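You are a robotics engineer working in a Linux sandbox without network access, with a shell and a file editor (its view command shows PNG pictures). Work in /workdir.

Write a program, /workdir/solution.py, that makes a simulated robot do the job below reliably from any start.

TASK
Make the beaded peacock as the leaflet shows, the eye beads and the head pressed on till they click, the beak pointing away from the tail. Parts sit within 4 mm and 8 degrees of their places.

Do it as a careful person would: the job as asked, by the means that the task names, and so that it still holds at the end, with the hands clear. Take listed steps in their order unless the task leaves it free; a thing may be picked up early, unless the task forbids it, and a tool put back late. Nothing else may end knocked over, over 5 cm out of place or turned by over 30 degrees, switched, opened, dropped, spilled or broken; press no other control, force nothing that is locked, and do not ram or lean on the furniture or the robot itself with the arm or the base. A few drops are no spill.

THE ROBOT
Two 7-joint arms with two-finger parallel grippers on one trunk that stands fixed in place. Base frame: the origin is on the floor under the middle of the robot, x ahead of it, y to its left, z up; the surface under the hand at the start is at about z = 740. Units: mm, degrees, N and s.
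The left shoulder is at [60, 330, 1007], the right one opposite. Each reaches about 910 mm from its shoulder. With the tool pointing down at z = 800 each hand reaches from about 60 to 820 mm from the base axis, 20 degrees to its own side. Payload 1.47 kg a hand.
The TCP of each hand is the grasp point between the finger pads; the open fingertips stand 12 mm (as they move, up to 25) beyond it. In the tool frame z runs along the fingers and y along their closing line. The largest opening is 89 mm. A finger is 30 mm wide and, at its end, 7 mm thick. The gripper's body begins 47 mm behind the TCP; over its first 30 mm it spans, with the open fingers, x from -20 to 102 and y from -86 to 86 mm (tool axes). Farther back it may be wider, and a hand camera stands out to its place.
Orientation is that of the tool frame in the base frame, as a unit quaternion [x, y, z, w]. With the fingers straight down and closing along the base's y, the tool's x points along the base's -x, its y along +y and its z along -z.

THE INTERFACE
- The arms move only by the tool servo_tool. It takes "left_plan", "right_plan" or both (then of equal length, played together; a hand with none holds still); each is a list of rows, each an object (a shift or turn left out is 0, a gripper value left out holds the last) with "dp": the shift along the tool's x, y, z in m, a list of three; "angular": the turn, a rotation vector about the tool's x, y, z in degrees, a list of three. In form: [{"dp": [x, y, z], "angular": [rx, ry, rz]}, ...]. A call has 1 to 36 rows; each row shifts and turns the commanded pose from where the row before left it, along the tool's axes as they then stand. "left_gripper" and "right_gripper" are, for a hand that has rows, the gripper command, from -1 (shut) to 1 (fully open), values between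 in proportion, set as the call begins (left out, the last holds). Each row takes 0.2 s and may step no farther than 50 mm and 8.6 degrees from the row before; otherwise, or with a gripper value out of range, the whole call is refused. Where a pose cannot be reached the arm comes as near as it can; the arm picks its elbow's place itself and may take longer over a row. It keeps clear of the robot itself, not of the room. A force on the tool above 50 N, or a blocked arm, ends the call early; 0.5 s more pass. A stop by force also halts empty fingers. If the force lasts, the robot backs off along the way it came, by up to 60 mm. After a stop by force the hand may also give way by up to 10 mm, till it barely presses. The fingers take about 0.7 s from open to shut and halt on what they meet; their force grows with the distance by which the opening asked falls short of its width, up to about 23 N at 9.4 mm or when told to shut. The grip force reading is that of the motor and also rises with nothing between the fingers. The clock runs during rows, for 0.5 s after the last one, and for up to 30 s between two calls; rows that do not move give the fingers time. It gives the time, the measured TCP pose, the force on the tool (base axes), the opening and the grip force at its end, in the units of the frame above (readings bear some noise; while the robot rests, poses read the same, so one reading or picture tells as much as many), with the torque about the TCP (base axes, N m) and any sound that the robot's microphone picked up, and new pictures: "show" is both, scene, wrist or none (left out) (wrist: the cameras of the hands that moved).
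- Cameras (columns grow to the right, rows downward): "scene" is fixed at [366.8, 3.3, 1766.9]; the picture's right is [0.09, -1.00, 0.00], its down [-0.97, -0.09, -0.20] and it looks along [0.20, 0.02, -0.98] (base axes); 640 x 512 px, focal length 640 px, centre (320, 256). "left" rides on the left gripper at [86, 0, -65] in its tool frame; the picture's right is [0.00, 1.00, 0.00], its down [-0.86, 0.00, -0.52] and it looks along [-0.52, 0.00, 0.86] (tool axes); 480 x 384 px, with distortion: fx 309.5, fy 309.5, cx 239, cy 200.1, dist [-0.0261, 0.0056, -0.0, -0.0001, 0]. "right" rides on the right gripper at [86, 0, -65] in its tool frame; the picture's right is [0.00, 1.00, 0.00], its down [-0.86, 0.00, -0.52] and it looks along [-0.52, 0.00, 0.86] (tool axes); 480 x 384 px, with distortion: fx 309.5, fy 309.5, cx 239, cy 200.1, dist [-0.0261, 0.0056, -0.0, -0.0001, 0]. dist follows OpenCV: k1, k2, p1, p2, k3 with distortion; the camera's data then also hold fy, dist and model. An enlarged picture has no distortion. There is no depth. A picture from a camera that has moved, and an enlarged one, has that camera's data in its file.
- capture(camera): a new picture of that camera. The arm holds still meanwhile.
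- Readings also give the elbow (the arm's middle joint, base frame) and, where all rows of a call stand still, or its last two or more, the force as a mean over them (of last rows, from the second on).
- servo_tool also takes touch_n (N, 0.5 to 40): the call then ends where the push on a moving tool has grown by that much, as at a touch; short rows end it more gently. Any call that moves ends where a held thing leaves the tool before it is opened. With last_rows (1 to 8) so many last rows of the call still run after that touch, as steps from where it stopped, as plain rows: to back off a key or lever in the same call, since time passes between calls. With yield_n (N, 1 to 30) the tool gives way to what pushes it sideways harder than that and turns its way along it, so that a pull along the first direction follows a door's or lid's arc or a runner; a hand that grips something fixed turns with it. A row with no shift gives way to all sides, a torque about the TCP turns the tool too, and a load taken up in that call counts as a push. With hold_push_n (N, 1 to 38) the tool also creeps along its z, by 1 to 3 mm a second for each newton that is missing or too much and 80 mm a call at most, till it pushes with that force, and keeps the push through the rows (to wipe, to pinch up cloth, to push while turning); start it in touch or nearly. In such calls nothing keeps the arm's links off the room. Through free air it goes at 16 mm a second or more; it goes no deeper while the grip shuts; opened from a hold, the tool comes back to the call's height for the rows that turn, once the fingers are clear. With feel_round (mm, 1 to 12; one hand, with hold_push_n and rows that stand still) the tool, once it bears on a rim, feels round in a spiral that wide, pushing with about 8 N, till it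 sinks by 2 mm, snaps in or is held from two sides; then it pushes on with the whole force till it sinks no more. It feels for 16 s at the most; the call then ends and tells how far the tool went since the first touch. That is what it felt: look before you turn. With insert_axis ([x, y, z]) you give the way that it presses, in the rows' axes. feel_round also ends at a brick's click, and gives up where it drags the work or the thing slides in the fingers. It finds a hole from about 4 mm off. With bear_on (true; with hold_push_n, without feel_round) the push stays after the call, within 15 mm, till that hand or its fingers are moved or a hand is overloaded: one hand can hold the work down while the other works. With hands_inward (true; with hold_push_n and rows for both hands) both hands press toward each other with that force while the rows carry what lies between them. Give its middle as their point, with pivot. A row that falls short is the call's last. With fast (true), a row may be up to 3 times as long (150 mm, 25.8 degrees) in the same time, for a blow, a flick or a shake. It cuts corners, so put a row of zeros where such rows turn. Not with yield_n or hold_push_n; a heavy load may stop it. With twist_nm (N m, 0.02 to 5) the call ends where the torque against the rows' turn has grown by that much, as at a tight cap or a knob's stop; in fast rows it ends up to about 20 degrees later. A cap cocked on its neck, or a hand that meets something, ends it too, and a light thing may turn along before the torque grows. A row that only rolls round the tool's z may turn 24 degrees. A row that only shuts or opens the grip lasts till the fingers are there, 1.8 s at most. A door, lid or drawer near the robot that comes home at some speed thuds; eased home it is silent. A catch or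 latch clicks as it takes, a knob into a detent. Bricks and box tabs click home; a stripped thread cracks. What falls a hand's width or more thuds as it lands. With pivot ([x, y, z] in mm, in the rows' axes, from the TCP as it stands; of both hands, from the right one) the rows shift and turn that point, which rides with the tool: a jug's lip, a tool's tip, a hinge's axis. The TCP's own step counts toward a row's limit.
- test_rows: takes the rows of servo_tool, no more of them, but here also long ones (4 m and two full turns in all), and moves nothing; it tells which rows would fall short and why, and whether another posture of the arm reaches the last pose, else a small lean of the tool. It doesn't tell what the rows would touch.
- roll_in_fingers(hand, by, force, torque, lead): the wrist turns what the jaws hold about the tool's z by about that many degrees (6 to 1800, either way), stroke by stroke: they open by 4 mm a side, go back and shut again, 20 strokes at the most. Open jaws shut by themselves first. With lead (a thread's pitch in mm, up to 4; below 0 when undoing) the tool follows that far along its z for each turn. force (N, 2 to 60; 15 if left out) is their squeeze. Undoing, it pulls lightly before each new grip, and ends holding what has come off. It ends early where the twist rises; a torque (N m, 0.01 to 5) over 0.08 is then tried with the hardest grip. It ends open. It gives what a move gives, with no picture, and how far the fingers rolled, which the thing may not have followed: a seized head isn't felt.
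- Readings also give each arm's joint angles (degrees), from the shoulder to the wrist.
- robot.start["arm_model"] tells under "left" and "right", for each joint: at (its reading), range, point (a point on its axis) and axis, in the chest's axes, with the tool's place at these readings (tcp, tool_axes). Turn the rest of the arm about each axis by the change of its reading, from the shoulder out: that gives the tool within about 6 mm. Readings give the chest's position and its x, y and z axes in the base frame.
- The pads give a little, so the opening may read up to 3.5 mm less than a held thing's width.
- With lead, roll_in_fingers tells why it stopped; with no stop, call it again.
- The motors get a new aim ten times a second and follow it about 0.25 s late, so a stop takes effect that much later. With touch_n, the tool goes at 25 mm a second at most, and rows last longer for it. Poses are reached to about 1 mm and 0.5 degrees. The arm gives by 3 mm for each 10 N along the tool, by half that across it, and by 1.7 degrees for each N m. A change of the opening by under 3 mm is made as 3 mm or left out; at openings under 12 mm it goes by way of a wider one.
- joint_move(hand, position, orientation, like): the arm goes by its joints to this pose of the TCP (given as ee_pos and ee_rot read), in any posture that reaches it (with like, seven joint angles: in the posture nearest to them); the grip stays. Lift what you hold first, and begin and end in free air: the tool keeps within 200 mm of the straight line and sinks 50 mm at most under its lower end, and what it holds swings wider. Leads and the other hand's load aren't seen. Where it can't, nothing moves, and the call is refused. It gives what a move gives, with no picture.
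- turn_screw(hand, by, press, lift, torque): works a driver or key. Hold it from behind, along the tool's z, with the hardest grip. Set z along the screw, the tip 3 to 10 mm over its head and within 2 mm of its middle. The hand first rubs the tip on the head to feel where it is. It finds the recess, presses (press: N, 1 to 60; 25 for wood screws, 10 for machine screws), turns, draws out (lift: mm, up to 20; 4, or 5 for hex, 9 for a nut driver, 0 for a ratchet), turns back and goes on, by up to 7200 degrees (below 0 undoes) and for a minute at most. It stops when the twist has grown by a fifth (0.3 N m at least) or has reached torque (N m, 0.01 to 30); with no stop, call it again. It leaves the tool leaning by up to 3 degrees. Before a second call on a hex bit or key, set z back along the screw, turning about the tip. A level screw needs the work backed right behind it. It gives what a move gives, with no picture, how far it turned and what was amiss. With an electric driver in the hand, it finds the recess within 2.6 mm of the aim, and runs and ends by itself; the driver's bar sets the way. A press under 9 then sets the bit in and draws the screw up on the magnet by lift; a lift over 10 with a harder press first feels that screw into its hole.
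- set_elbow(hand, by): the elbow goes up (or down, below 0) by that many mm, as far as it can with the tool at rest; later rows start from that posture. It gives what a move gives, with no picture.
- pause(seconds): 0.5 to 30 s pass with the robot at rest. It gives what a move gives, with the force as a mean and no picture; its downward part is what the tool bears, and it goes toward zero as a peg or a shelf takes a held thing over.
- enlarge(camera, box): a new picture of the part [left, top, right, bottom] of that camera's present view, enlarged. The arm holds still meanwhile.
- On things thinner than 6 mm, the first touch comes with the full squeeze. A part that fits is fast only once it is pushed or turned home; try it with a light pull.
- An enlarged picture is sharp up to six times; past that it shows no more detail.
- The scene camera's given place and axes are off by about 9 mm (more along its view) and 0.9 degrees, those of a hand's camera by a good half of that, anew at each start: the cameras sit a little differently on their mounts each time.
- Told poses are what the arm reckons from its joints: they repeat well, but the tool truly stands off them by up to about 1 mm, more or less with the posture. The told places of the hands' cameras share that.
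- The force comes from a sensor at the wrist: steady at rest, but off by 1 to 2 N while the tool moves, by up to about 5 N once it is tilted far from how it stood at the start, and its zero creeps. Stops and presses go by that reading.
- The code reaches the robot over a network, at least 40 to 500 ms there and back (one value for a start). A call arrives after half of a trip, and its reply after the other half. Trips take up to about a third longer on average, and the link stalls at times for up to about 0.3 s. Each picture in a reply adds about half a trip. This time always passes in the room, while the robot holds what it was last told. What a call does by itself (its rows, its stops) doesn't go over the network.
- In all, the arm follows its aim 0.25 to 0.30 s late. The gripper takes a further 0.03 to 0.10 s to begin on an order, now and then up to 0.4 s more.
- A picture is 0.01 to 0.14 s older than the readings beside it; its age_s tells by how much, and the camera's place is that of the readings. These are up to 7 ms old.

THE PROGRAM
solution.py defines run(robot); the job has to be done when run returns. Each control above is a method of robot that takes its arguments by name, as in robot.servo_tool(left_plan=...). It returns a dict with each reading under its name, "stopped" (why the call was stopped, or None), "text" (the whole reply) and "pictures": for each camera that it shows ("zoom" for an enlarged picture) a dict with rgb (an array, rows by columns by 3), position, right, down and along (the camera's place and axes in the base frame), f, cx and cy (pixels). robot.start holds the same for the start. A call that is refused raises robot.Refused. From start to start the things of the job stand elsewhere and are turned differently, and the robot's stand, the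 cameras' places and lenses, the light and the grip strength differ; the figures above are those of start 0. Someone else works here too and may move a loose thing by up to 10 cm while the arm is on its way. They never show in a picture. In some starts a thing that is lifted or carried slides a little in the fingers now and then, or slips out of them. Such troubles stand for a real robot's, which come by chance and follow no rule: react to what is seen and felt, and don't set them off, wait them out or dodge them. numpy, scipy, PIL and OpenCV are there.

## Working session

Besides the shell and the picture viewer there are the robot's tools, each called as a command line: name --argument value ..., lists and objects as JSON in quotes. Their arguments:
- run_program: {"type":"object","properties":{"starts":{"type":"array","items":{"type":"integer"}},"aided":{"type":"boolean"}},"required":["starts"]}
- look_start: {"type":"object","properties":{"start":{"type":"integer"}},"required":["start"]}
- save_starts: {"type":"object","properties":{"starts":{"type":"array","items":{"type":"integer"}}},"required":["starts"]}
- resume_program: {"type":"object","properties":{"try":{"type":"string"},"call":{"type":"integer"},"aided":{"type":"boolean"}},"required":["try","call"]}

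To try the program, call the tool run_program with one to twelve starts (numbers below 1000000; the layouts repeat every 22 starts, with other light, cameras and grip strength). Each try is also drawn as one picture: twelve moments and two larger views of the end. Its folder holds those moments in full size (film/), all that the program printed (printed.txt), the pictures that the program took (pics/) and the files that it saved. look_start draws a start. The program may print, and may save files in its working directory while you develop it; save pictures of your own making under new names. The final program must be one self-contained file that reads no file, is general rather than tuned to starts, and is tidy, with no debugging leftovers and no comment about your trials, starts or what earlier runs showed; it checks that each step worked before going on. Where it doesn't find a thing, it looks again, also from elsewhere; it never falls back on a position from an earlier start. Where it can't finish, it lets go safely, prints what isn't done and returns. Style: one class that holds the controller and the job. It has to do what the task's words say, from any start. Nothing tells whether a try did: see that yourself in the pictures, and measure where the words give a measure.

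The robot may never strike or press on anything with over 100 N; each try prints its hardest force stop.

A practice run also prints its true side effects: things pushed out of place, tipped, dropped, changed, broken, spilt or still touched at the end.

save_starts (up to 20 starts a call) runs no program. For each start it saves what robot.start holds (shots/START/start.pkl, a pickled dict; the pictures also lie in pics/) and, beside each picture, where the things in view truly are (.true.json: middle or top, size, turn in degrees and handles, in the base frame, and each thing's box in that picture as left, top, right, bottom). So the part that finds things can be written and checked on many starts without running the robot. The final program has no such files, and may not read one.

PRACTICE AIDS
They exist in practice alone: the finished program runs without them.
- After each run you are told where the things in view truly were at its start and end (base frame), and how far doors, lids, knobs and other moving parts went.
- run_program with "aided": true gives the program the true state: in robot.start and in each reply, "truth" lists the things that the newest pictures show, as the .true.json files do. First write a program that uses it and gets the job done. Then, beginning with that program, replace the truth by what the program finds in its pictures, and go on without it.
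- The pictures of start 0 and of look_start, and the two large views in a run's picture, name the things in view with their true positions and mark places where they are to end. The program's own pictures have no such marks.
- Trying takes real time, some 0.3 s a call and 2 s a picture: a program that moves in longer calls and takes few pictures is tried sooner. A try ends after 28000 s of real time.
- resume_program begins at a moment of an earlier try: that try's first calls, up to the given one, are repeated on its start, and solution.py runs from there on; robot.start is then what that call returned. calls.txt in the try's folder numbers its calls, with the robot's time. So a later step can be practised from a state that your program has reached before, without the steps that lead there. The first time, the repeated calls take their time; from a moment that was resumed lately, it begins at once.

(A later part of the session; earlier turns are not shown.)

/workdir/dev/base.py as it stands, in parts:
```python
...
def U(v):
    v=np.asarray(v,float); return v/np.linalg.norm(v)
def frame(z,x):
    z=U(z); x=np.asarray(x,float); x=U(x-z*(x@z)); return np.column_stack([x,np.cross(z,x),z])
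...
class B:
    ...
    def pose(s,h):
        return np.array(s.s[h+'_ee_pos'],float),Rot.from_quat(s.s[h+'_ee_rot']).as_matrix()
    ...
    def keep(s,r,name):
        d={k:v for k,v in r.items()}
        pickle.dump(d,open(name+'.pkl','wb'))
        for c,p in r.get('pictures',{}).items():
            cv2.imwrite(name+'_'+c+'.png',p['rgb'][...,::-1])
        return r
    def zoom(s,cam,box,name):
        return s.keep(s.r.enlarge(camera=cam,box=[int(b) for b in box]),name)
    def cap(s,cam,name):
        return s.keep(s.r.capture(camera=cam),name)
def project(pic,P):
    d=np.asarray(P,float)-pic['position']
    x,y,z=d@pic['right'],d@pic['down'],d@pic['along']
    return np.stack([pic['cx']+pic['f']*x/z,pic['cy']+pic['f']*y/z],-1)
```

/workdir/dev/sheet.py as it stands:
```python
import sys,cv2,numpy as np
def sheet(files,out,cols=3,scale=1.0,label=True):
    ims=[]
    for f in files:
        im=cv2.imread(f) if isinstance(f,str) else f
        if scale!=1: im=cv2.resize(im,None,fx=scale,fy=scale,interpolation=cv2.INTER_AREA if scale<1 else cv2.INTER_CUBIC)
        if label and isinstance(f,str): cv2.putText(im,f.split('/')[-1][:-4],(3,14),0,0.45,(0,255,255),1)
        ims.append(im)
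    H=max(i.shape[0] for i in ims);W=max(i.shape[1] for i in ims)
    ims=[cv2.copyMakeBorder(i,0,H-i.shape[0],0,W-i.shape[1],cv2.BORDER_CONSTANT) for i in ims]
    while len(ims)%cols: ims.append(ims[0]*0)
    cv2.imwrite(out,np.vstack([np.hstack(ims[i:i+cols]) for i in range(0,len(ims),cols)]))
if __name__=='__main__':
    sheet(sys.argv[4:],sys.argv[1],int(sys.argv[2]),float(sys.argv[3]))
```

```bash
cd /workdir; cat > dev/kin0.py <<'EOF'
import pickle,numpy as np
from scipy.spatial.transform import Rotation as Rot
np.set_printoptions(precision=2,suppress=True,linewidth=150)
for s in (0,1,7):
  d=pickle.load(open(f'shots/{s}/start.pkl','rb'))
  for h in('left','right'):
    m=d['arm_model'][h]
    P=np.array(m['point']);A=np.array(m['axis']);A/=np.linalg.norm(A,axis=1)[:,None]
    tcp=np.array(m['tcp']);T=np.array(m['tool_axes']).T
    for i in range(7):
        R=Rot.from_rotvec(-np.radians(m['at'][i])*A[i]).as_matrix()
        P[i+1:]=(P[i+1:]-P[i])@R.T+P[i];A[i+1:]=A[i+1:]@R.T;tcp=R@(tcp-P[i])+P[i];T=R@T
    print(s,h,m['at']);print(np.hstack([P,A]));print(tcp,T.ravel())
for s in range(22):
  d=pickle.load(open(f'shots/{s}/start.pkl','rb'))
  o=[]
  for h in('left','right'):
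    R=Rot.from_quat(d[h+'_ee_rot']).as_matrix();p=d['pictures'][h]
    o+=[R.T@(p['position']-d[h+'_ee_pos']),R.T@p['along']*100,p['f'],p['cx'],p['cy'],p['dist'][0]]
  print(s,*o)
EOF
python3 dev/kin0.py
```

```text
0 left [37.11, -21.68, -14.92, 118.11, -5.48, 82.97, -156.09]
[[ 60.   330.     0.     0.     0.    -1.  ]
 [ 60.   330.     0.    -0.     1.     0.  ]
 [ 60.03 330.01 293.02  -0.    -0.    -1.  ]
 [112.48 329.96 292.99   0.     1.    -0.  ]
 [ 35.02 330.04 635.48  -0.     0.    -1.  ]
 [ 35.02 330.04 635.48  -0.     1.    -0.  ]
 [-40.97 330.   732.44  -0.    -0.    -1.  ]]
[-40.93 330.   882.24] [-1. -0.  0.  0. -1.  0.  0.  0.  1.]
0 right [54.2, -10.04, -25.01, 117.86, -4.45, 71.32, -149.06]
[[  60.   -330.      0.      0.      0.      1.  ]
 [  60.   -330.      0.      0.      1.      0.  ]
 [  60.01 -329.97  292.99   -0.      0.      1.  ]
 [ 112.5  -329.98  292.99   -0.      1.      0.  ]
 [  35.01 -330.08  635.51    0.     -0.      1.  ]
 [  35.01 -330.08  635.51   -0.      1.     -0.  ]
 [ -41.   -329.98  732.49   -0.     -0.      1.  ]]
[ -40.98 -329.96  882.29] [-1.  0. -0. -0. -1. -0. -0. -0.  1.]
1 left [-28.02, 7.6, -14.34, 92.91, 1.91, 79.85, 137.45]
[[ 60.   330.     0.     0.     0.    -1.  ]
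 [ 60.   330.     0.     0.     1.     0.  ]
 [ 59.99 330.   292.97  -0.     0.    -1.  ]
 [112.51 330.03 293.     0.     1.     0.  ]
 [ 35.07 329.98 635.49  -0.     0.    -1.  ]
 [ 35.07 329.98 635.49   0.     1.     0.  ]
 [-40.93 330.02 732.43  -0.     0.    -1.  ]]
[-40.89 330.07 882.23] [-1. -0.  0.  0. -1. -0.  0. -0.  1.]
1 right [78.71, -36.53, -43.12, 116.48, -23.93, 91.52, -139.05]
[[  60.   -330.      0.      0.      0.      1.  ]
 [  60.   -330.      0.      0.      1.      0.  ]
 [  59.99 -329.95  292.96    0.      0.      1.  ]
 [ 112.56 -330.01  293.06   -0.      1.     -0.  ]
 [  35.13 -330.02  635.53    0.     -0.      1.  ]
 [  35.13 -330.02  635.53   -0.      1.      0.  ]
 [ -40.88 -330.04  732.54    0.     -0.      1.  ]]
[ -40.88 -330.08  882.34] [-1. -0.  0. -0. -1. -0.  0. -0.  1.]
7 left [-52.09, -15.11, 8.36, 111.49, 2.18, 83.46, 135.76]
[[ 60.   330.     0.     0.     0.    -1.  ]
 [ 60.   330.     0.     0.     1.     0.  ]
 [ 60.07 330.01 293.01  -0.     0.    -1.  ]
 [112.49 329.97 292.99   0.     1.     0.  ]
 [ 34.98 329.95 635.51  -0.    -0.    -1.  ]
 [ 34.98 329.95 635.51  -0.     1.     0.  ]
 [-41.02 329.99 732.52  -0.     0.    -1.  ]]
[-41.01 330.01 882.32] [-1.  0.  0. -0. -1. -0.  0. -0.  1.]
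7 right [82.71, -23.24, -49.43, 118.54, -17.89, 77.7, -140.36]
[[  60.   -330.      0.      0.      0.      1.  ]
 [  60.   -330.      0.     -0.      1.      0.  ]
 [  59.97 -329.96  292.99   -0.     -0.      1.  ]
 [ 112.54 -329.96  293.      0.      1.     -0.  ]
 [  35.02 -329.98  635.46   -0.      0.      1.  ]
 [  35.02 -329.98  635.46    0.      1.     -0.  ]
 [ -40.96 -329.98  732.42   -0.      0.      1.  ]]
[ -40.92 -329.96  882.22] [-1. -0. -0.  0. -1.  0. -0.  0.  1.]
0 [ 86.6   0.  -64.7] [-51.71   0.1   85.59] 309.5 239.0 200.1 -0.0261 [ 85.2   1.2 -64.4] [-51.76   0.09  85.56] 309.5 239.0 200.1 -0.0261
1 [ 86.03   0.17 -64.83] [-51.74   0.02  85.58] 309.5 239.0 200.1 -0.0261 [ 87.17  -0.54 -64.38] [-51.74  -0.01  85.57] 309.5 239.0 200.1 -0.0261
2 [ 85.93   0.47 -64.93] [-51.73  -0.06  85.59] 309.5 239.0 200.1 -0.0261 [ 86.63  -1.33 -64.42] [-51.81   0.04  85.53] 309.5 239.0 200.1 -0.0261
3 [ 85.97   0.3  -65.17] [-51.61  -0.01  85.66] 309.5 239.0 200.1 -0.0261 [ 86.33  -0.9  -64.73] [-51.65  -0.01  85.63] 309.5 239.0 200.1 -0.0261
4 [ 86.    0.6 -64.7] [-51.73  -0.06  85.58] 309.5 239.0 200.1 -0.0261 [ 86.    -0.94 -64.5 ] [-51.81  -0.12  85.53] 309.5 239.0 200.1 -0.0261
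5 [ 86.17  -0.7  -64.97] [-51.71   0.08  85.59] 309.5 239.0 200.1 -0.0261 [ 87.5    0.37 -64.6 ] [-51.71   0.14  85.59] 309.5 239.0 200.1 -0.0261
6 [ 86.67   0.46 -64.97] [-51.53   0.04  85.7 ] 309.5 239.0 200.1 -0.0261 [ 85.16  -0.23 -64.36] [-51.69   0.03  85.6 ] 309.5 239.0 200.1 -0.0261
7 [ 86.   -0.6 -65. ] [-51.73   0.11  85.58] 309.5 239.0 200.1 -0.0261 [ 87.5   0.7 -64.4] [-51.7    0.01  85.6 ] 309.5 239.0 200.1 -0.0261
8 [ 86.1   -0.47 -65.  ] [-51.72  -0.05  85.59] 309.5 239.0 200.1 -0.0261 [ 87.6    0.08 -64.5 ] [-51.78  -0.07  85.55] 309.5 239.0 200.1 -0.0261
9 [ 86.33  -0.8  -64.63] [-51.82   0.07  85.53] 309.5 239.0 200.1 -0.0261 [ 86.83   1.07 -64.33] [-51.71   0.15  85.59] 309.5 239.0 200.1 -0.0261
10 [ 86.03  -0.13 -64.93] [-51.88  -0.09  85.5 ] 309.5 239.0 200.1 -0.0261 [ 86.87  -0.77 -64.47] [-51.7   -0.05  85.59] 309.5 239.0 200.1 -0.0261
11 [ 85.63  -0.17 -64.93] [-51.68  -0.11  85.61] 309.5 239.0 200.1 -0.0261 [ 87.4   -0.43 -64.3 ] [-51.7   -0.05  85.6 ] 309.5 239.0 200.1 -0.0261
12 [ 85.9    0.27 -64.9 ] [-51.76   0.1   85.57] 309.5 239.0 200.1 -0.0261 [ 87.    -1.35 -64.5 ] [-51.84   0.25  85.51] 309.5 239.0 200.1 -0.0261
13 [ 86.9  -0.1 -64.9] [-51.69   0.08  85.61] 309.5 239.0 200.1 -0.0261 [ 85.5    1.04 -64.4 ] [-51.72  -0.03  85.59] 309.5 239.0 200.1 -0.0261
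14 [ 86.3   -0.73 -64.9 ] [-51.5    0.1   85.71] 309.5 239.0 200.1 -0.0261 [ 87.07   0.8  -64.27] [-51.61  -0.05  85.65] 309.5 239.0 200.1 -0.0261
15 [ 86.27   0.4  -64.97] [-51.7    0.    85.59] 309.5 239.0 200.1 -0.0261 [ 85.5   0.1 -64.3] [-51.85  -0.1   85.51] 309.5 239.0 200.1 -0.0261
16 [ 86.4   0.3 -64.9] [-51.66   0.18  85.63] 309.5 239.0 200.1 -0.0261 [ 85.43  -0.1  -64.33] [-51.63   0.04  85.65] 309.5 239.0 200.1 -0.0261
17 [ 85.8   -0.43 -64.9 ] [-51.68   0.04  85.62] 309.5 239.0 200.1 -0.0261 [ 87.8   0.3 -64.5] [-51.62  -0.01  85.65] 309.5 239.0 200.1 -0.0261
18 [ 85.5    0.24 -65.1 ] [-51.74   0.04  85.57] 309.5 239.0 200.1 -0.0261 [ 87.17  -0.97 -64.37] [-51.75   0.12  85.57] 309.5 239.0 200.1 -0.0261
19 [ 86.87   0.17 -64.97] [-51.69   0.11  85.6 ] 309.5 239.0 200.1 -0.0261 [ 85.    0.4 -64.3] [-51.74   0.09  85.57] 309.5 239.0 200.1 -0.0261
20 [ 86.   -0.5 -65. ] [-51.58  -0.18  85.67] 309.5 239.0 200.1 -0.0261 [ 87.2    0.67 -64.4 ] [-51.67  -0.19  85.62] 309.5 239.0 200.1 -0.0261
21 [ 86.7  -0.5 -64.5] [-51.64  -0.18  85.64] 309.5 239.0 200.1 -0.0261 [ 86.9   0.6 -64.4] [-51.72   0.    85.59] 309.5 239.0 200.1 -0.0261
```

```bash
cd /workdir; cat >> dev/base.py <<'EOF'
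CAM_P=np.array([86.,0,-65]); _a=np.array([-0.5174,0,0.8557])
CAM_R=np.column_stack([[0,1,0],np.cross(_a,[0,1,0]),_a])
def sph(az,tilt):
    az,tilt=np.radians([az,tilt]); return np.array([np.sin(tilt)*np.cos(az),np.sin(tilt)*np.sin(az),-np.cos(tilt)])
def look_pose(target,z,x,dist,up=0.):
    R=frame(z,x); C=R@CAM_R
    cam=np.asarray(target,float)-dist*U(C[:,2]-up*C[:,1])
    return cam-R@CAM_P,R
def _jm(s,h,p,R,like=None):
    try:
        kw={'like':like} if like is not None else {}
        s.s=s.r.joint_move(hand=h,position=np.asarray(p,float).tolist(),orientation=Rot.from_matrix(R).as_quat().tolist(),**kw)
    except s.r.Refused as e:
        print('refused',h,np.round(p),e); return False
    p1,R1=s.pose(h)
    print('jm',h,np.round(p,1),'err',(p1-p).round(1),'ang',np.degrees(Rot.from_matrix(R1@R.T).as_rotvec()).round(1),s.s['stopped'],s.s[h+'_joint angles'],s.s[h+'_elbow'],'t',s.s['t'])
    return True
B.jm=_jm
def _zoom_at(s,h,P,half,name):
    p,R=s.pose(h); C=R@CAM_R
    pic=dict(position=p+R@CAM_P,right=C[:,0],down=C[:,1],along=C[:,2],f=309.5,cx=239,cy=200.1)
    u,v=project(pic,P); w=half*309.5/np.linalg.norm(P-pic['position']); hh=w*0.8
    return s.zoom(h,[max(0,u-w),max(0,v-hh),min(480,u+w),min(384,v+hh)],name)
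B.zoom_at=_zoom_at
EOF
cat dev/base.py > solution.py; cat >> solution.py <<'EOF'
def run(robot):
    b=B(robot); T0=time.time()
    P=np.array([593.,-47,785])
    n=0
    for h,views in (('right',[(30,30,0),(30,60,0),(0,50,0),(70,50,0),(110,45,0),(30,0,0),(30,0,70),(30,0,140),(30,0,-70),(30,0,-140),(-30,45,0),(30,40,80),(30,40,-80)]),
                    ('left',[(-35,30,0),(-35,60,0),(0,50,0),(-80,50,0),(-35,0,0),(-35,0,80),(-35,0,-80),(-35,0,150)])):
        for az,tilt,roll in views:
            z=sph(az,tilt); x=Rot.from_rotvec(z*np.radians(roll)).apply(sph(az,tilt+90))
            p,R=look_pose(P,z,x,235)
            if b.jm(h,p,R):
                b.cap(h,f'p{n:02d}a'); r=b.zoom_at(h,P,110,f'p{n:02d}b'); print(time.time()-T0)
                if n<5: b.zoom_at(h,P+[0,0,10],60,f'p{n:02d}c')
                if n==0: print(r['text'],{k:(v if k!='rgb' else v.shape) for k,v in r['pictures']['zoom'].items()})
                if n in (1,3,6): b.cap('scene',f'p{n:02d}s')
            n+=1
        sg=1 if h=='left' else -1
        b.jm(h,np.array([400,sg*450,1050.]),frame(sph(0,30),sph(0,120)))
EOF
```

```text
(no output)
```

run_program --starts '[4]' --aided true

```text
start 4: the program ran to its end; ended at 91 s after 73 calls; force stops 0; side effects: none; picture: runs/004_start4/film.png
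truly, at the start (base frame, mm): peacock plinth middle [593.0, -47.0, 785.0], turned -90.0 degrees; quill middle [682.0, 265.0, 799.0], turned 90.0 degrees; large navy silk bead middle [590.0, 264.0, 766.0], turned 90.0 degrees; quill middle [682.0, 223.0, 799.0], turned 90.0 degrees; large teal silk bead middle [533.0, 140.0, 757.0], turned -40.0 degrees; quill middle [682.0, 181.0, 799.0], turned 90.0 degrees; large navy silk bead middle [750.0, 254.0, 757.0], turned -38.0 degrees; quill middle [682.0, 139.0, 799.0], turned 90.0 degrees; large teal silk bead middle [711.0, 59.0, 757.0], turned -35.0 degrees; quill middle [682.0, 97.0, 799.0], turned 90.0 degrees; large navy silk bead middle [765.0, 127.0, 757.0], turned -65.0 degrees; lapis body bead middle [529.0, -376.0, 761.0], turned -147.0 degrees; eye bead middle [740.0, -261.0, 753.0], turned -128.0 degrees; eye bead middle [702.0, -358.0, 762.0], turned 9.0 degrees; eye bead middle [749.0, -353.0, 753.0], turned -84.0 degrees; eye bead middle [581.0, -299.0, 762.0], turned 59.0 degrees
truly, at the end (base frame, mm): peacock plinth middle [593.0, -47.0, 785.0], turned -90.0 degrees; quill middle [682.0, 265.0, 799.0], turned 90.0 degrees; large navy silk bead middle [590.0, 264.0, 766.0], turned 90.0 degrees; quill middle [682.0, 223.0, 799.0], turned 90.0 degrees; large teal silk bead middle [533.0, 140.0, 757.0], turned -40.0 degrees; quill middle [682.0, 181.0, 799.0], turned 90.0 degrees; large navy silk bead middle [750.0, 254.0, 757.0], turned -38.0 degrees; quill middle [682.0, 139.0, 799.0], turned 90.0 degrees; large teal silk bead middle [711.0, 59.0, 757.0], turned -35.0 degrees; quill middle [682.0, 97.0, 799.0], turned 90.0 degrees; large navy silk bead middle [765.0, 127.0, 757.0], turned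 -65.0 degrees; lapis body bead middle [529.0, -376.0, 761.0], turned -147.0 degrees; eye bead middle [740.0, -261.0, 753.0], turned -128.0 degrees; eye bead middle [702.0, -358.0, 762.0], turned 9.0 degrees; eye bead middle [749.0, -353.0, 753.0], turned -84.0 degrees; eye bead middle [581.0, -299.0, 762.0], turned 59.0 degrees
408
jm right [586.8 -11.9 921.1] err [-0.2 -0.1 -0.4] ang [-0.1  0.2  0.1] None [24.8, 30.9, 8.3, 82.6, -4.6, 67.0, -66.3] [233.8, -241.0, 1231.9] t 35.4
29.127447843551636
jm right [557.9 -40.8 921.1] err [-0.   0.   0.1] ang [ 0.1 -0.4  0.1] None [-9.3, 30.8, 49.2, 94.5, -25.3, 66.1, -123.9] [244.1, -320.0, 1241.2] t 38.4
31.449137210845947
jm right [531.5 -11.5 906.4] err [-0.2 -0.4  0.4] ang [-0.1 -0.  -0. ] None [51.7, 18.5, -4.6, 112.3, -56.5, 54.0, 114.4] [151.9, -221.0, 1268.0] t 44.7
35.660502433776855
jm right [ 538.9 -118.7  893.2] err [-0.4  0.   0.4] ang [-0.   0.3 -0. ] None [-35.6, 7.3, 56.8, 146.6, -6.7, -9.8, 75.9] [139.1, -332.0, 1294.0] t 48.1
38.47430086135864
jm right [503.8 -58.  893.2] err [-0.5  0.2 -0. ] ang [-0.  -0.2  0.1] None [-37.2, 11.6, 59.9, 134.6, -96.6, 2.8, 4.0] [154.9, -345.0, 1288.8] t 51.7
41.24512481689453
jm right [ 400. -450. 1050.] err [-0.2  0.3 -0.2] ang [ 0.  -0.3 -0.1] None [48.5, -79.5, -45.2, 146.5, -58.4, 75.7, 25.0] [-99.1, -565.0, 1097.0] t 55.6
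jm left [562.5 -25.6 920.7] err [-0.  -0.9  0. ] ang [ 0.1 -0.1 -0. ] None [-13.8, 23.5, 50.7, 116.1, -42.7, 22.9, 30.6] [213.0, 326.0, 1261.9] t 58.9
46.104817152023315
jm left [511.   10.4 883.9] err [ 0.3  0.5 -0.3] ang [-0.2  0.3  0. ] None [34.8, 21.3, 0.6, 146.9, 0.3, -48.1, 0.1] [186.9, 241.0, 1260.9] t 61.9
48.49595308303833
jm left [511.6 -47.  899.7] err [ 0.5  0.1 -0.6] ang [0.1 0.1 0.2] None [-74.0, -30.2, 114.3, 124.5, -52.4, 12.7, 101.0] [60.0, 157.1, 1249.0] t 65.8
51.321091175079346
jm left [578.9  33.1 899.7] err [ 0.1 -0.8 -0.4] ang [-0.1 -0.1  0.1] None [-49.7, 65.7, 78.1, 118.6, -39.5, 23.6, -42.4] [275.1, 503.9, 1118.0] t 70.3
54.509687185287476
jm left [622.2 -67.4 921.1] err [0.1 0.7 0.8] ang [-0.   0.3  0.2] None [12.2, 65.7, 67.8, 44.4, -57.5, 93.1, 17.9] [319.0, 224.1, 1109.0] t 73.4
56.981775522232056
jm left [578.  -79.3 921.1] err [-0.3  0.7 -0.1] ang [-0.1  0.1 -0. ] None [20.1, 45.1, 31.0, 64.4, -21.9, 75.9, -66.4] [275.0, 222.0, 1182.0] t 76.7
59.59019756317139
jm left [618.2 -21.8 921.1] err [0.2 0.5 0.4] ang [-0.1 -0.   0.2] None [50.1, 44.8, -30.4, 64.8, 21.6, 75.6, 67.1] [233.1, 164.0, 1182.9] t 81.0
62.85078573226929
jm left [557.5 -43.9 921.1] err [ 0.4 -0.1  0. ] ang [ 0.   0.1 -0.2] None [31.5, 32.5, 7.4, 80.0, -4.1, 67.8, -146.0] [227.9, 219.1, 1226.2] t 86.8
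66.81280374526978
jm left [ 400.  450. 1050.] err [-0.4 -0.1 -0.1] ang [0.2 0.1 0.2] None [-50.0, -47.8, 18.6, 149.3, 36.8, 55.8, -49.6] [-45.0, 178.9, 1241.1] t 90.4
```

```bash
cd /workdir; head -60 runs/004_start4/printed.txt; python3 dev/sheet.py v/a.png 4 1 runs/004_start4/p0[0-3][abc]_*.png;python3 dev/sheet.py v/b.png 3 1 runs/004_start4/p*s_scene.png
```

```text
jm right [560.8 -65.6 920.7] err [-0.4  0.6  0.1] ang [-0.  -0.3 -0. ] None [-43.0, 21.0, 70.4, 126.9, -47.4, 20.9, 31.9] [183.1, -377.1, 1274.1] t 3.4
2.9238483905792236
1.64 times; it has an f, cx and cy of its own {'position': array([ 597.2,  -45.8, 1019.9]), 'right': array([ 0.4968, -0.8678,  0.0015]), 'down': array([-0.8677, -0.4967,  0.0161]), 'along': array([-0.0132, -0.0093, -0.9999]), 'f': 507.8, 'cx': 239.9, 'cy': 192.1, 'age_s': 0.044, 'rgb': (384, 480, 3)}
jm right [506.3 -97.  883.9] err [-0.2  0.  -0.1] ang [-0.1  0.2  0.2] None [22.7, 16.6, 2.1, 156.5, -5.5, -52.9, 0.1] [183.0, -276.1, 1273.0] t 6.9
6.0006983280181885
jm right [511.6 -47.  899.7] err [-0.2 -0.2 -0.4] ang [-0.1  0.1 -0. ] None [-60.6, -38.2, 96.8, 143.7, -12.9, -6.3, 64.2] [14.1, -141.9, 1234.2] t 11.4
9.884732007980347
jm right [ 565.2 -123.5  899.7] err [-0.1 -0.  -0.4] ang [0.  0.  0.1] None [-63.5, 43.4, 79.6, 133.5, 11.4, 13.0, -77.9] [199.1, -492.9, 1212.9] t 16.3
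13.683680534362793
jm right [ 617.3 -113.8  906.4] err [ 0.1 -0.2 -0.3] ang [-0.1 -0.1 -0. ] None [-26.4, 44.2, 45.4, 86.7, 15.7, 67.2, -105.5] [282.9, -399.0, 1191.1] t 19.8
17.072675943374634
jm right [623.8 -29.2 921.1] err [-0.2  0.  -0.3] ang [-0.2  0.3  0. ] None [29.5, 36.3, -2.0, 73.7, 1.3, 70.3, -2.6] [249.1, -226.0, 1212.0] t 23.9
20.425848484039307
jm right [620.3 -69.9 921.1] err [-0.2 -0.7 -0.5] ang [ 0.   0.1 -0.1] None [49.4, 35.3, -33.9, 81.6, 20.2, 69.2, 53.4] [216.1, -192.9, 1220.9] t 26.7
22.5895516872406
jm right [580.8 -80.4 921.1] err [-0.   0.1  0.4] ang [ 0.1 -0.1 -0.1] None [63.2, 30.4, -46.8, 93.9, 23.8, 66.1, 120.6] [175.2, -187.0, 1242.1] t 30.1
25.457825183868408
jm right [586.8 -11.9 921.1] err [-0.2 -0.1 -0.4] ang [-0.1  0.2  0.1] None [24.8, 30.9, 8.3, 82.6, -4.6, 67.0, -66.3] [233.8, -241.0, 1231.9] t 35.4
29.127447843551636
jm right [557.9 -40.8 921.1] err [-0.   0.   0.1] ang [ 0.1 -0.4  0.1] None [-9.3, 30.8, 49.2, 94.5, -25.3, 66.1, -123.9] [244.1, -320.0, 1241.2] t 38.4
31.449137210845947
jm right [531.5 -11.5 906.4] err [-0.2 -0.4  0.4] ang [-0.1 -0.  -0. ] None [51.7, 18.5, -4.6, 112.3, -56.5, 54.0, 114.4] [151.9, -221.0, 1268.0] t 44.7
35.660502433776855
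jm right [ 538.9 -118.7  893.2] err [-0.4  0.   0.4] ang [-0.   0.3 -0. ] None [-35.6, 7.3, 56.8, 146.6, -6.7, -9.8, 75.9] [139.1, -332.0, 1294.0] t 48.1
38.47430086135864
jm right [503.8 -58.  893.2] err [-0.5  0.2 -0. ] ang [-0.  -0.2  0.1] None [-37.2, 11.6, 59.9, 134.6, -96.6, 2.8, 4.0] [154.9, -345.0, 1288.8] t 51.7
41.24512481689453
jm right [ 400. -450. 1050.] err [-0.2  0.3 -0.2] ang [ 0.  -0.3 -0.1] None [48.5, -79.5, -45.2, 146.5, -58.4, 75.7, 25.0] [-99.1, -565.0, 1097.0] t 55.6
jm left [562.5 -25.6 920.7] err [-0.  -0.9  0. ] ang [ 0.1 -0.1 -0. ] None [-13.8, 23.5, 50.7, 116.1, -42.7, 22.9, 30.6] [213.0, 326.0, 1261.9] t 58.9
46.104817152023315
jm left [511.   10.4 883.9] err [ 0.3  0.5 -0.3] ang [-0.2  0.3  0. ] None [34.8, 21.3, 0.6, 146.9, 0.3, -48.1, 0.1] [186.9, 241.0, 1260.9] t 61.9
48.49595308303833
jm left [511.6 -47.  899.7] err [ 0.5  0.1 -0.6] ang [0.1 0.1 0.2] None [-74.0, -30.2, 114.3, 124.5, -52.4, 12.7, 101.0] [60.0, 157.1, 1249.0] t 65.8
51.321091175079346
jm left [578.9  33.1 899.7] err [ 0.1 -0.8 -0.4] ang [-0.1 -0.1  0.1] None [-49.7, 65.7, 78.1, 118.6, -39.5, 23.6, -42.4] [275.1, 503.9, 1118.0] t 70.3
54.509687185287476
jm left [622.2 -67.4 921.1] err [0.1 0.7 0.8] ang [-0.   0.3  0.2] None [12.2, 65.7, 67.8, 44.4, -57.5, 93.1, 17.9] [319.0, 224.1, 1109.0] t 73.4
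56.981775522232056
jm left [578.  -79.3 921.1] err [-0.3  0.7 -0.1] ang [-0.1  0.1 -0. ] None [20.1, 45.1, 31.0, 64.4, -21.9, 75.9, -66.4] [275.0, 222.0, 1182.0] t 76.7
59.59019756317139
jm left [618.2 -21.8 921.1] err [0.2 0.5 0.4] ang [-0.1 -0.   0.2] None [50.1, 44.8, -30.4, 64.8, 21.6, 75.6, 67.1] [233.1, 164.0, 1182.9] t 81.0
62.85078573226929
jm left [557.5 -43.9 921.1] err [ 0.4 -0.1  0. ] ang [ 0.   0.1 -0.2] None [31.5, 32.5, 7.4, 80.0, -4.1, 67.8, -146.0] [227.9, 219.1, 1226.2] t 86.8
66.81280374526978
jm left [ 400.  450. 1050.] err [-0.4 -0.1 -0.1] ang [0.2 0.1 0.2] None [-50.0, -47.8, 18.6, 149.3, 36.8, 55.8, -49.6] [-45.0, 178.9, 1241.1] t 90.4
```

View /workdir/v/a.png

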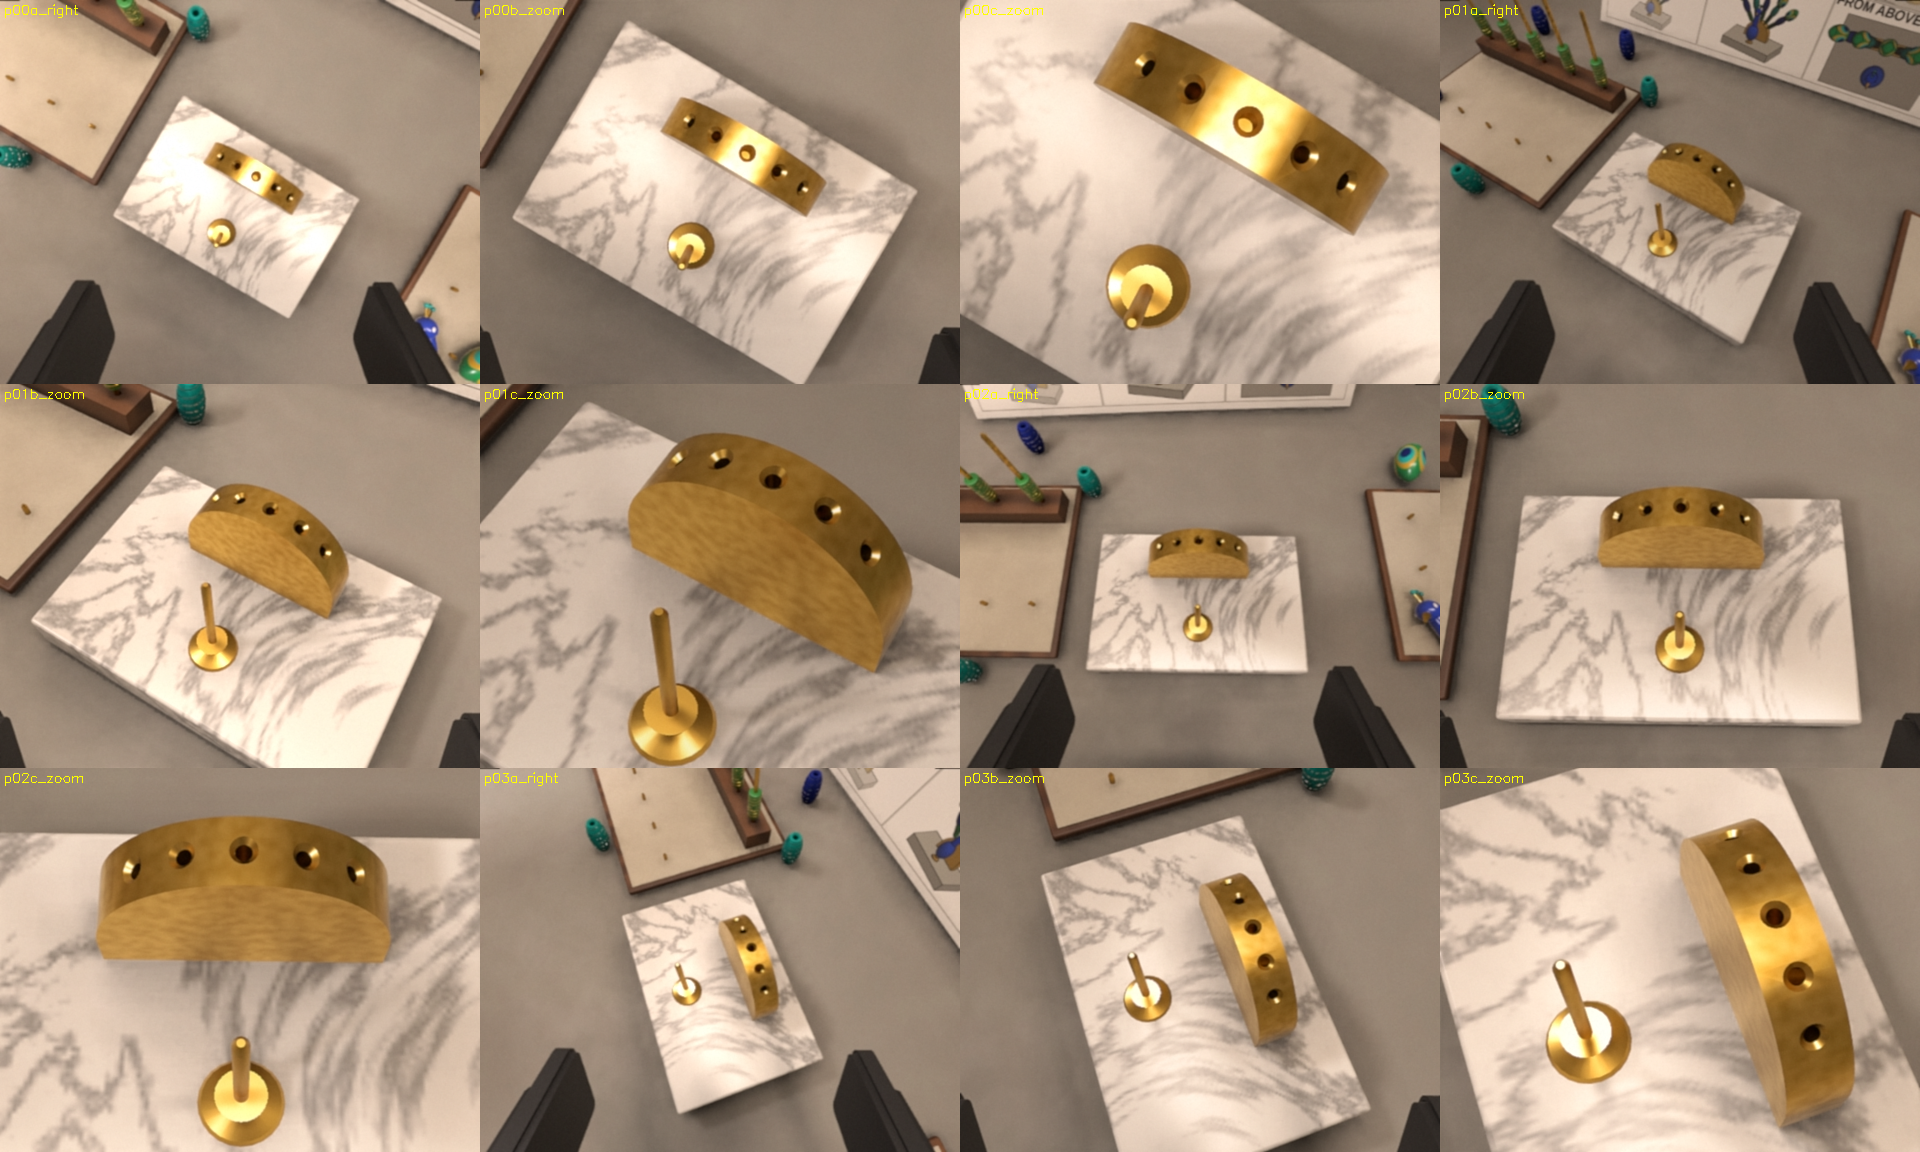

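View /workdir/v/b.png

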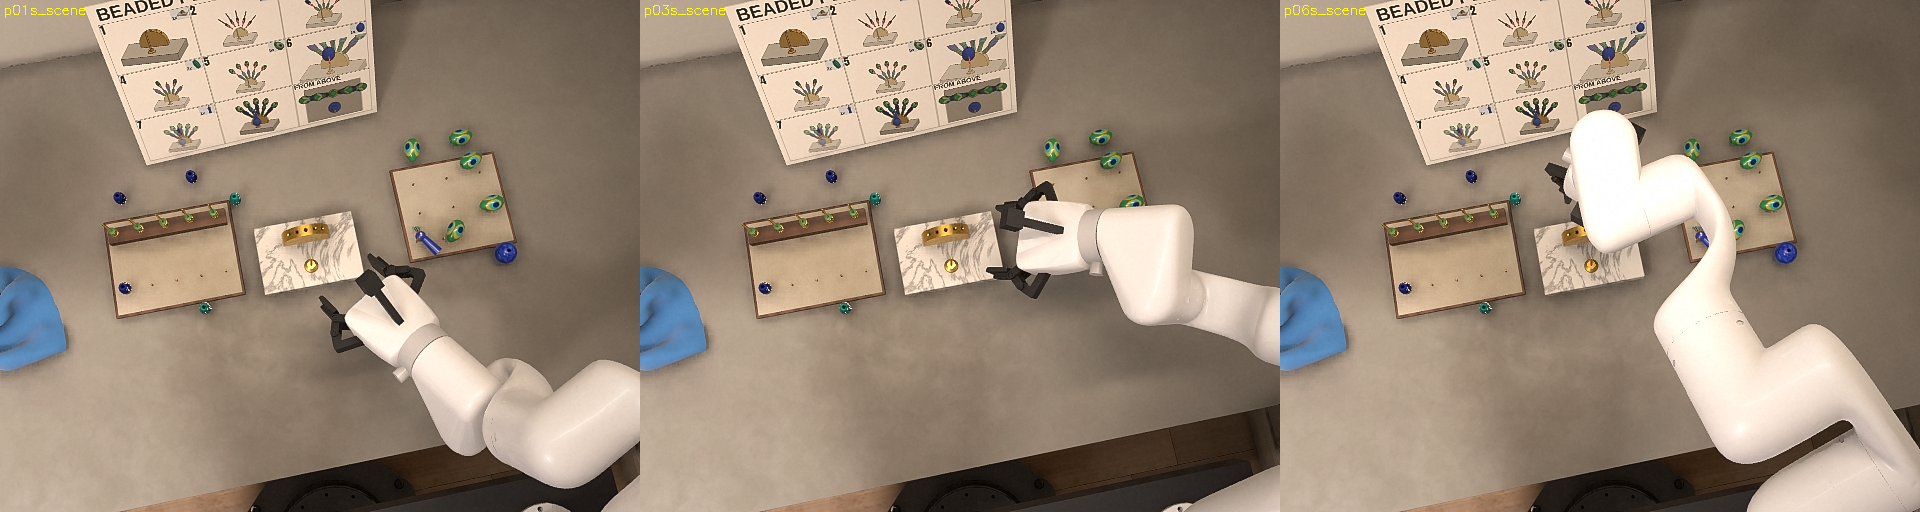

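```bash
cd /workdir; cat dev/base.py > solution.py; cat >> solution.py <<'EOF'
def run(robot):
    b=B(robot); T0=time.time()
    n=0
    def views(h,P,vs,half,tag,dist=200):
        for i,(az,tilt,roll) in enumerate(vs):
            z=sph(az,tilt); x=Rot.from_rotvec(z*np.radians(roll)).apply(sph(az,tilt+90))
            p,R=look_pose(P[0],z,x,dist)
            if b.jm(h,p,R):
                b.cap(h,f'{tag}{i}w')
                for j,Q in enumerate(P): b.zoom_at(h,np.array(Q,float),half[j],f'{tag}{i}z{j}')
    views('right',[[581.,-299,762],[573,-252,757],[529,-376,761]],[(0,30,0),(0,60,0),(60,55,0),(-60,55,0),(120,50,0),(-120,50,0),(0,0,180),(90,10,180),(-90,10,180)],[36,55,36],'e',190)
    views('right',[[740.,-261,753],[702,-358,762],[749,-353,753]],[(0,30,0),(0,55,0),(60,45,0),(-45,45,0)],[36,36,36],'f',210)
    b.jm('right',np.array([400,-450,1000.]),frame(sph(0,30),sph(0,120)))
    for g in (1,0.5,0,-0.3,-0.55,-0.75,-1):
        b.s=robot.servo_tool(right_plan=[{}]*5,right_gripper=g)
        print(g,b.s['right_opening'],b.s['right_gripper_force'])
        b.cap('right',f'g{g}')
    views('left',[[682.,181,799],[590,264,766],[533,140,757]],[(0,30,0),(0,70,0),(-50,65,0),(30,60,0)],[70,30,30],'q',230)
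    views('left',[[533,140,757]],[(-20,30,0),(-20,62,0),(-70,60,0)],[27],'s',170)
    # look at the other gripper
    b.jm('left',np.array([400,450,1050.]),frame(sph(0,30),sph(0,120)))
    G=np.array([480,-120,950.])
    for k,(x,g) in enumerate([([0,1,0],1),([0,1,0],-0.5),([0,1,0],-1),([1,0,0],1),([1,0,0],-1),([0,-1,0],-0.5),([0,-1,0],1)]):
        b.jm('right',G,frame([0,0,-1],x))
        b.s=robot.servo_tool(right_plan=[{}]*5,right_gripper=g)
        p,R=look_pose(G+[0,0,60],sph(-90,115),[0,0,1],330)
        if k==0: b.jm('left',p,R)
        b.cap('left',f'h{k}w'); b.zoom_at('left',G+[0,0,30],100,f'h{k}z')
EOF
cat > dev/ba.py <<'EOF'
import sys,glob,pickle; sys.path.insert(0,'dev')
from base import *
from scipy.optimize import least_squares
from scipy.sparse import lil_matrix
np.set_printoptions(precision=2,suppress=True,linewidth=160)
def load(f):
    d=pickle.load(open(f,'rb')); pic=list(d['pictures'].values())[0]
    return d,pic
def camR(p):
    M=np.column_stack([p['right'],p['down'],p['along']]); u,_,v=np.linalg.svd(M); return u@v
def norm(p,uv):
    K=np.array([[p['f'],0,p['cx']],[0,p['f'],p['cy']],[0,0,1.]])
    return cv2.undistortPoints(np.array(uv,float).reshape(-1,1,2),K,np.array(p.get('dist',[0]*5),float)).reshape(-1,2)
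def build(files,zplane=(735,800)):
    sift=cv2.SIFT_create(contrastThreshold=0.015,enable_precise_upscale=True)
    V=[]
    for f in files:
        d,p=load(f); g=cv2.cvtColor(p['rgb'],cv2.COLOR_RGB2GRAY)
        k,de=sift.detectAndCompute(g,None)
        xy=norm(p,[q.pt for q in k]); R=camR(p)
        V.append(dict(f=f,d=d,p=p,xy=xy,de=de,R=R,c=p['position'],ray=np.c_[xy,np.ones(len(xy))]@R.T))
    par={}
    def find(a):
        while par.setdefault(a,a)!=a: a=par[a]
        return a
    bf=cv2.BFMatcher()
    for i in range(len(V)):
        for j in range(i):
            a,b=V[i],V[j]
            for m,n in bf.knnMatch(a['de'],b['de'],k=2):
                if m.distance<0.7*n.distance:
                    r1,r2=a['ray'][m.queryIdx],b['ray'][m.trainIdx]
                    P1=a['c']+r1*(760-a['c'][2])/r1[2];P2=b['c']+r2*(760-b['c'][2])/r2[2]
                    if np.linalg.norm(P1-P2)<25: par[find((i,m.queryIdx))]=find((j,m.trainIdx))
    tr={}
    for a in list(par): tr.setdefault(find(a),[]).append(a)
    tr=[t for t in tr.values() if len(t)>=4 and len(set(i for i,_ in t))==len(t)]
    return V,tr
def tri(cs,rs):
    A=np.zeros((3,3));b=np.zeros(3)
    for c,r in zip(cs,rs):
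        r=U(r);M=np.eye(3)-np.outer(r,r);A+=M;b+=M@c
    return np.linalg.solve(A,b)
def solve(V,tr,posefn,x0,deps,prior):
    X=np.array([tri([V[i]['c'] for i,k in t],[V[i]['ray'][k] for i,k in t]) for t in tr])
    oi=np.array([i for t in tr for i,k in t]);oj=np.array([j for j,t in enumerate(tr) for _ in t]);xy=np.array([V[i]['xy'][k] for t in tr for i,k in t])
    f=np.array([v['p']['f'] for v in V])[oi]; n=len(x0)
    def res(x):
        cs,Rs=posefn(x[:n]);P=x[n:].reshape(-1,3)
        q=np.einsum('nij,ni->nj',Rs[oi],P[oj]-cs[oi])
        return np.r_[((q[:,:2]/q[:,2:]-xy)*f[:,None]).ravel(),prior(x[:n])]
    x=np.r_[x0,X.ravel()]; m=len(res(x))
    S=lil_matrix((m,len(x)),dtype=int)
    for o in range(len(oi)):
        for r in (2*o,2*o+1):
            S[r,deps(oi[o])]=1;S[r,n+3*oj[o]:n+3*oj[o]+3]=1
    for k in range(m-2*len(oi)): S[2*len(oi)+k,k]=1
    from scipy.optimize._numdiff import approx_derivative,group_columns
    import scipy.sparse as sp, scipy.sparse.linalg as spl
    S=S.tocsr();g=group_columns(S)
    for it in range(25):
        r=res(x);J=approx_derivative(res,x,method='2-point',abs_step=1e-4,sparsity=(S,g))
        e=np.linalg.norm(r[:2*len(oi)].reshape(-1,2),axis=1);sc=max(0.4,10*0.6**it)
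        w=np.r_[np.repeat(1/(1+(e/sc)**2),2),np.ones(m-2*len(oi))]
        H=J.T@sp.diags(w)@J+1e-4*sp.eye(len(x));x=x-spl.spsolve(H.tocsc(),J.T@(w*r))
    print('median err',np.median(e),'n',len(e))
    return x[:n],x[n:].reshape(-1,3)
if __name__=='__main__':
    files=sorted(glob.glob('runs/004_start4/p??[abc].pkl'))
    V,tr=build(files); print(len(tr))
    st=np.array([int(v['f'].split('/')[-1][1:3]) for v in V]); hand=(st>=13).astype(int); H=['right','left']
    Tp=np.array([v['d'][H[h]+'_ee_pos'] for v,h in zip(V,hand)]);TR=np.array([Rot.from_quat(v['d'][H[h]+'_ee_rot']).as_matrix() for v,h in zip(V,hand)])
    C0=np.array([v['c'] for v in V]);R0=np.array([v['R'] for v in V])
    for name,(c0,r0) in {'toldcam':(C0,R0),'toldtcp':(Tp+TR@CAM_P,TR@CAM_R)}.items():
        def posefn(x):
            m=x[:12].reshape(2,6)[hand];e=x[12:].reshape(-1,6)[st]
            return c0+np.einsum('nij,nj->ni',r0,m[:,:3])+e[:,:3],Rot.from_rotvec(np.radians(e[:,3:])).as_matrix()@r0@Rot.from_rotvec(np.radians(m[:,3:])).as_matrix()
        x,X=solve(V,tr,posefn,np.zeros(12+6*21),lambda i:list(range(6*hand[i],6*hand[i]+6))+list(range(12+6*st[i],18+6*st[i])),lambda x:x*np.r_[[0.01]*12,np.tile([.5,.5,.5,4,4,4],21)])
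        print(name,x[:12]);print(x[12:].reshape(-1,6));print('rms',x[12:].reshape(-1,6).std(0))
        sel=(abs(X[:,0]-593)<55)&(abs(X[:,1]+47)<80); print('z',np.percentile(X[sel,2],[10,25,50,75,90]))
        cs,Rs=posefn(x); pickle.dump({v['f']:(c,R) for v,c,R in zip(V,cs,Rs)},open(f'dev/ba_{name}.pkl','wb'))
EOF
time python3 dev/ba.py
```

```text
1082Traceback (most recent call last):
  File "/workdir/dev/ba.py", line 72, in <module>
    Tp=np.array([v['d'][H[h]+'_ee_pos'] for v,h in zip(V,hand)]);TR=np.array([Rot.from_quat(v['d'][H[h]+'_ee_rot']).as_matrix() for v,h in zip(V,hand)])
                 ~~~~~~^^^^^^^^^^^^^^^^
KeyError: 'right_ee_pos'

real	0m6.679s
user	0m10.921s
sys	0m0.474s
```

run_program --starts '[4]' --aided true

```text
start 4: the program crashed; ended at 93 s after 90 calls; force stops 0; side effects: none; picture: runs/005_start4/film.png
truly, at the start (base frame, mm): peacock plinth middle [593.0, -47.0, 785.0], turned -90.0 degrees; quill middle [682.0, 265.0, 799.0], turned 90.0 degrees; large navy silk bead middle [590.0, 264.0, 766.0], turned 90.0 degrees; quill middle [682.0, 223.0, 799.0], turned 90.0 degrees; large teal silk bead middle [533.0, 140.0, 757.0], turned -40.0 degrees; quill middle [682.0, 181.0, 799.0], turned 90.0 degrees; large navy silk bead middle [750.0, 254.0, 757.0], turned -38.0 degrees; quill middle [682.0, 139.0, 799.0], turned 90.0 degrees; large teal silk bead middle [711.0, 59.0, 757.0], turned -35.0 degrees; quill middle [682.0, 97.0, 799.0], turned 90.0 degrees; large navy silk bead middle [765.0, 127.0, 757.0], turned -65.0 degrees; lapis body bead middle [529.0, -376.0, 761.0], turned -147.0 degrees; eye bead middle [740.0, -261.0, 753.0], turned -128.0 degrees; eye bead middle [702.0, -358.0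, 762.0], turned 9.0 degrees; eye bead middle [749.0, -353.0, 753.0], turned -84.0 degrees; eye bead middle [581.0, -299.0, 762.0], turned 59.0 degrees
truly, at the end (base frame, mm): peacock plinth middle [593.0, -47.0, 785.0], turned -90.0 degrees; quill middle [682.0, 265.0, 799.0], turned 90.0 degrees; large navy silk bead middle [590.0, 264.0, 766.0], turned 90.0 degrees; quill middle [682.0, 223.0, 799.0], turned 90.0 degrees; large teal silk bead middle [533.0, 140.0, 757.0], turned -40.0 degrees; quill middle [682.0, 181.0, 799.0], turned 90.0 degrees; large navy silk bead middle [750.0, 254.0, 757.0], turned -38.0 degrees; quill middle [682.0, 139.0, 799.0], turned 90.0 degrees; large teal silk bead middle [711.0, 59.0, 757.0], turned -35.0 degrees; quill middle [682.0, 97.0, 799.0], turned 90.0 degrees; large navy silk bead middle [765.0, 127.0, 757.0], turned -65.0 degrees; lapis body bead middle [529.0, -376.0, 761.0], turned -147.0 degrees; eye bead middle [740.0, -261.0, 753.0], turned -128.0 degrees; eye bead middle [702.0, -358.0, 762.0], turned 9.0 degrees; eye bead middle [749.0, -353.0, 753.0], turned -84.0 degrees; eye bead middle [581.0, -299.0, 762.0], turned 59.0 degrees
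1.   863.7] err [ 0.1  0.5 -0.1] ang [-0.1 -0.  -0. ] None [44.0, 32.9, -38.0, 110.4, 43.1, 17.0, -22.9] [222.1, -219.0, 1231.2] t 48.9
jm right [ 659.  -261.   837.4] err [0.1 0.5 0. ] ang [-0.1 -0.  -0.1] None [17.9, 32.0, -7.0, 133.7, 12.1, -40.0, 0.5] [251.9, -275.0, 1228.0] t 52.5
jm right [ 707.5 -317.4  850.1] err [-0.1  0.3  0.2] ang [ 0.2  0.1 -0. ] None [-58.9, 58.2, 62.5, 101.6, -9.8, 30.5, -70.6] [235.1, -530.0, 1141.0] t 56.8
jm right [ 694.  -215.   850.1] err [-0.4  0.4  0.4] ang [ 0.2 -0.2  0. ] None [78.3, 73.9, -74.9, 102.5, 45.3, 34.2, 45.4] [167.0, -61.2, 1074.8] t 62.7
jm right [ 400. -450. 1000.] err [ 0.2  0.2 -0.1] ang [-0.1 -0.2  0.1] None [4.7, -49.1, -28.5, 158.4, -17.9, 38.8, -9.3] [-129.0, -369.9, 1234.1] t 67.6
1 89.0 0.0
0.5 66.9 0.1
0 44.2 0.0
-0.3 30.7 0.1
-0.55 19.8 0.0
-0.75 10.9 0.0
-1 0.0 21.9
jm left [644.7 181.  929.7] err [ 0.2 -0.2  0.1] ang [0.2 0.1 0.1] None [-11.4, 14.0, 27.1, 118.3, -34.7, 23.5, 42.3] [178.9, 329.1, 1280.0] t 87.0
jm left [569.4 181.  875.1] err [-0.1  0.1  0.3] ang [ 0.1  0.  -0.1] None [45.6, 33.0, -15.6, 146.3, 29.7, -64.3, 7.0] [211.0, 196.1, 1225.1] t 91.2
Traceback (most recent call last):
  File "solution.py", line 87, in run
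    views('left',[[682.,181,799],[590,264,766],[533,140,757]],[(0,30,0),(0,70,0),(-50,65,0),(30,60,0)],[70,30,30],'q',230)
    ~~~~~^^^^^^^^^^^^^^^^^^^^^^^^^^^^^^^^^^^^^^^^^^^^^^^^^^^^^^^^^^^^^^^^^^^^^^^^^^^^^^^^^^^^^^^^^^^^^^^^^^^^^^^^^^^^^^^^^
  File "solution.py", line 79, in views
    for j,Q in enumerate(P): b.zoom_at(h,np.array(Q,float),half[j],f'{tag}{i}z{j}')
                             ~~~~~~~~~^^^^^^^^^^^^^^^^^^^^^^^^^^^^^^^^^^^^^^^^^^^^^
  File "solution.py", line 68, in _zoom_at
    return s.zoom(h,[max(0,u-w),max(0,v-hh),min(480,u+w),min(384,v+hh)],name)
           ~~~~~~^^^^^^^^^^^^^^^^^^^^^^^^^^^^^^^^^^^^^^^^^^^^^^^^^^^^^^^^^^^^
  File "solution.py", line 39, in zoom
    return s.keep(s.r.enlarge(camera=cam,box=[int(b) for b in box]),name)
                  ~~~~~~~~~~~^^^^^^^^^^^^^^^^^^^^^^^^^^^^^^^^^^^^^^
Refused: 426 is not a number from 0 to 384
```

```bash
cd /workdir; python3 - <<'EOF'
import re
s=open('dev/base.py').read()
s=s.replace("    return s.zoom(h,[max(0,u-w)","    if not(0<u<480 and 0<v<384): return\n    return s.zoom(h,[max(0,u-w)")
s=s.replace("d={k:v for k,v in r.items()}","d={**s.s,**r}")
open('dev/base.py','w').write(s)
t=open('solution.py').read()
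t=t[t.index('def run'):]
t='\n'.join(l for l in t.split('\n') if "views('right'" not in l)
open('solution.py','w').write(s+t)
import pickle
print(pickle.load(open('runs/004_start4/p00a.pkl','rb')).keys(),pickle.load(open('runs/004_start4/p00b.pkl','rb')).keys())
EOF
python3 dev/sheet.py v/a.png 4 1 runs/005_start4/e?z[01]_*.png runs/005_start4/e[01]z2_*.png;python3 dev/sheet.py v/b.png 4 1 runs/005_start4/f?z?_*.png runs/005_start4/g*.png
```

```text
dict_keys(['stopped', 'text', 'taken', 'truth', 'pictures']) dict_keys(['stopped', 'text', '1.64 times; it has an f, cx and cy of its own', 'truth', 'pictures'])
```

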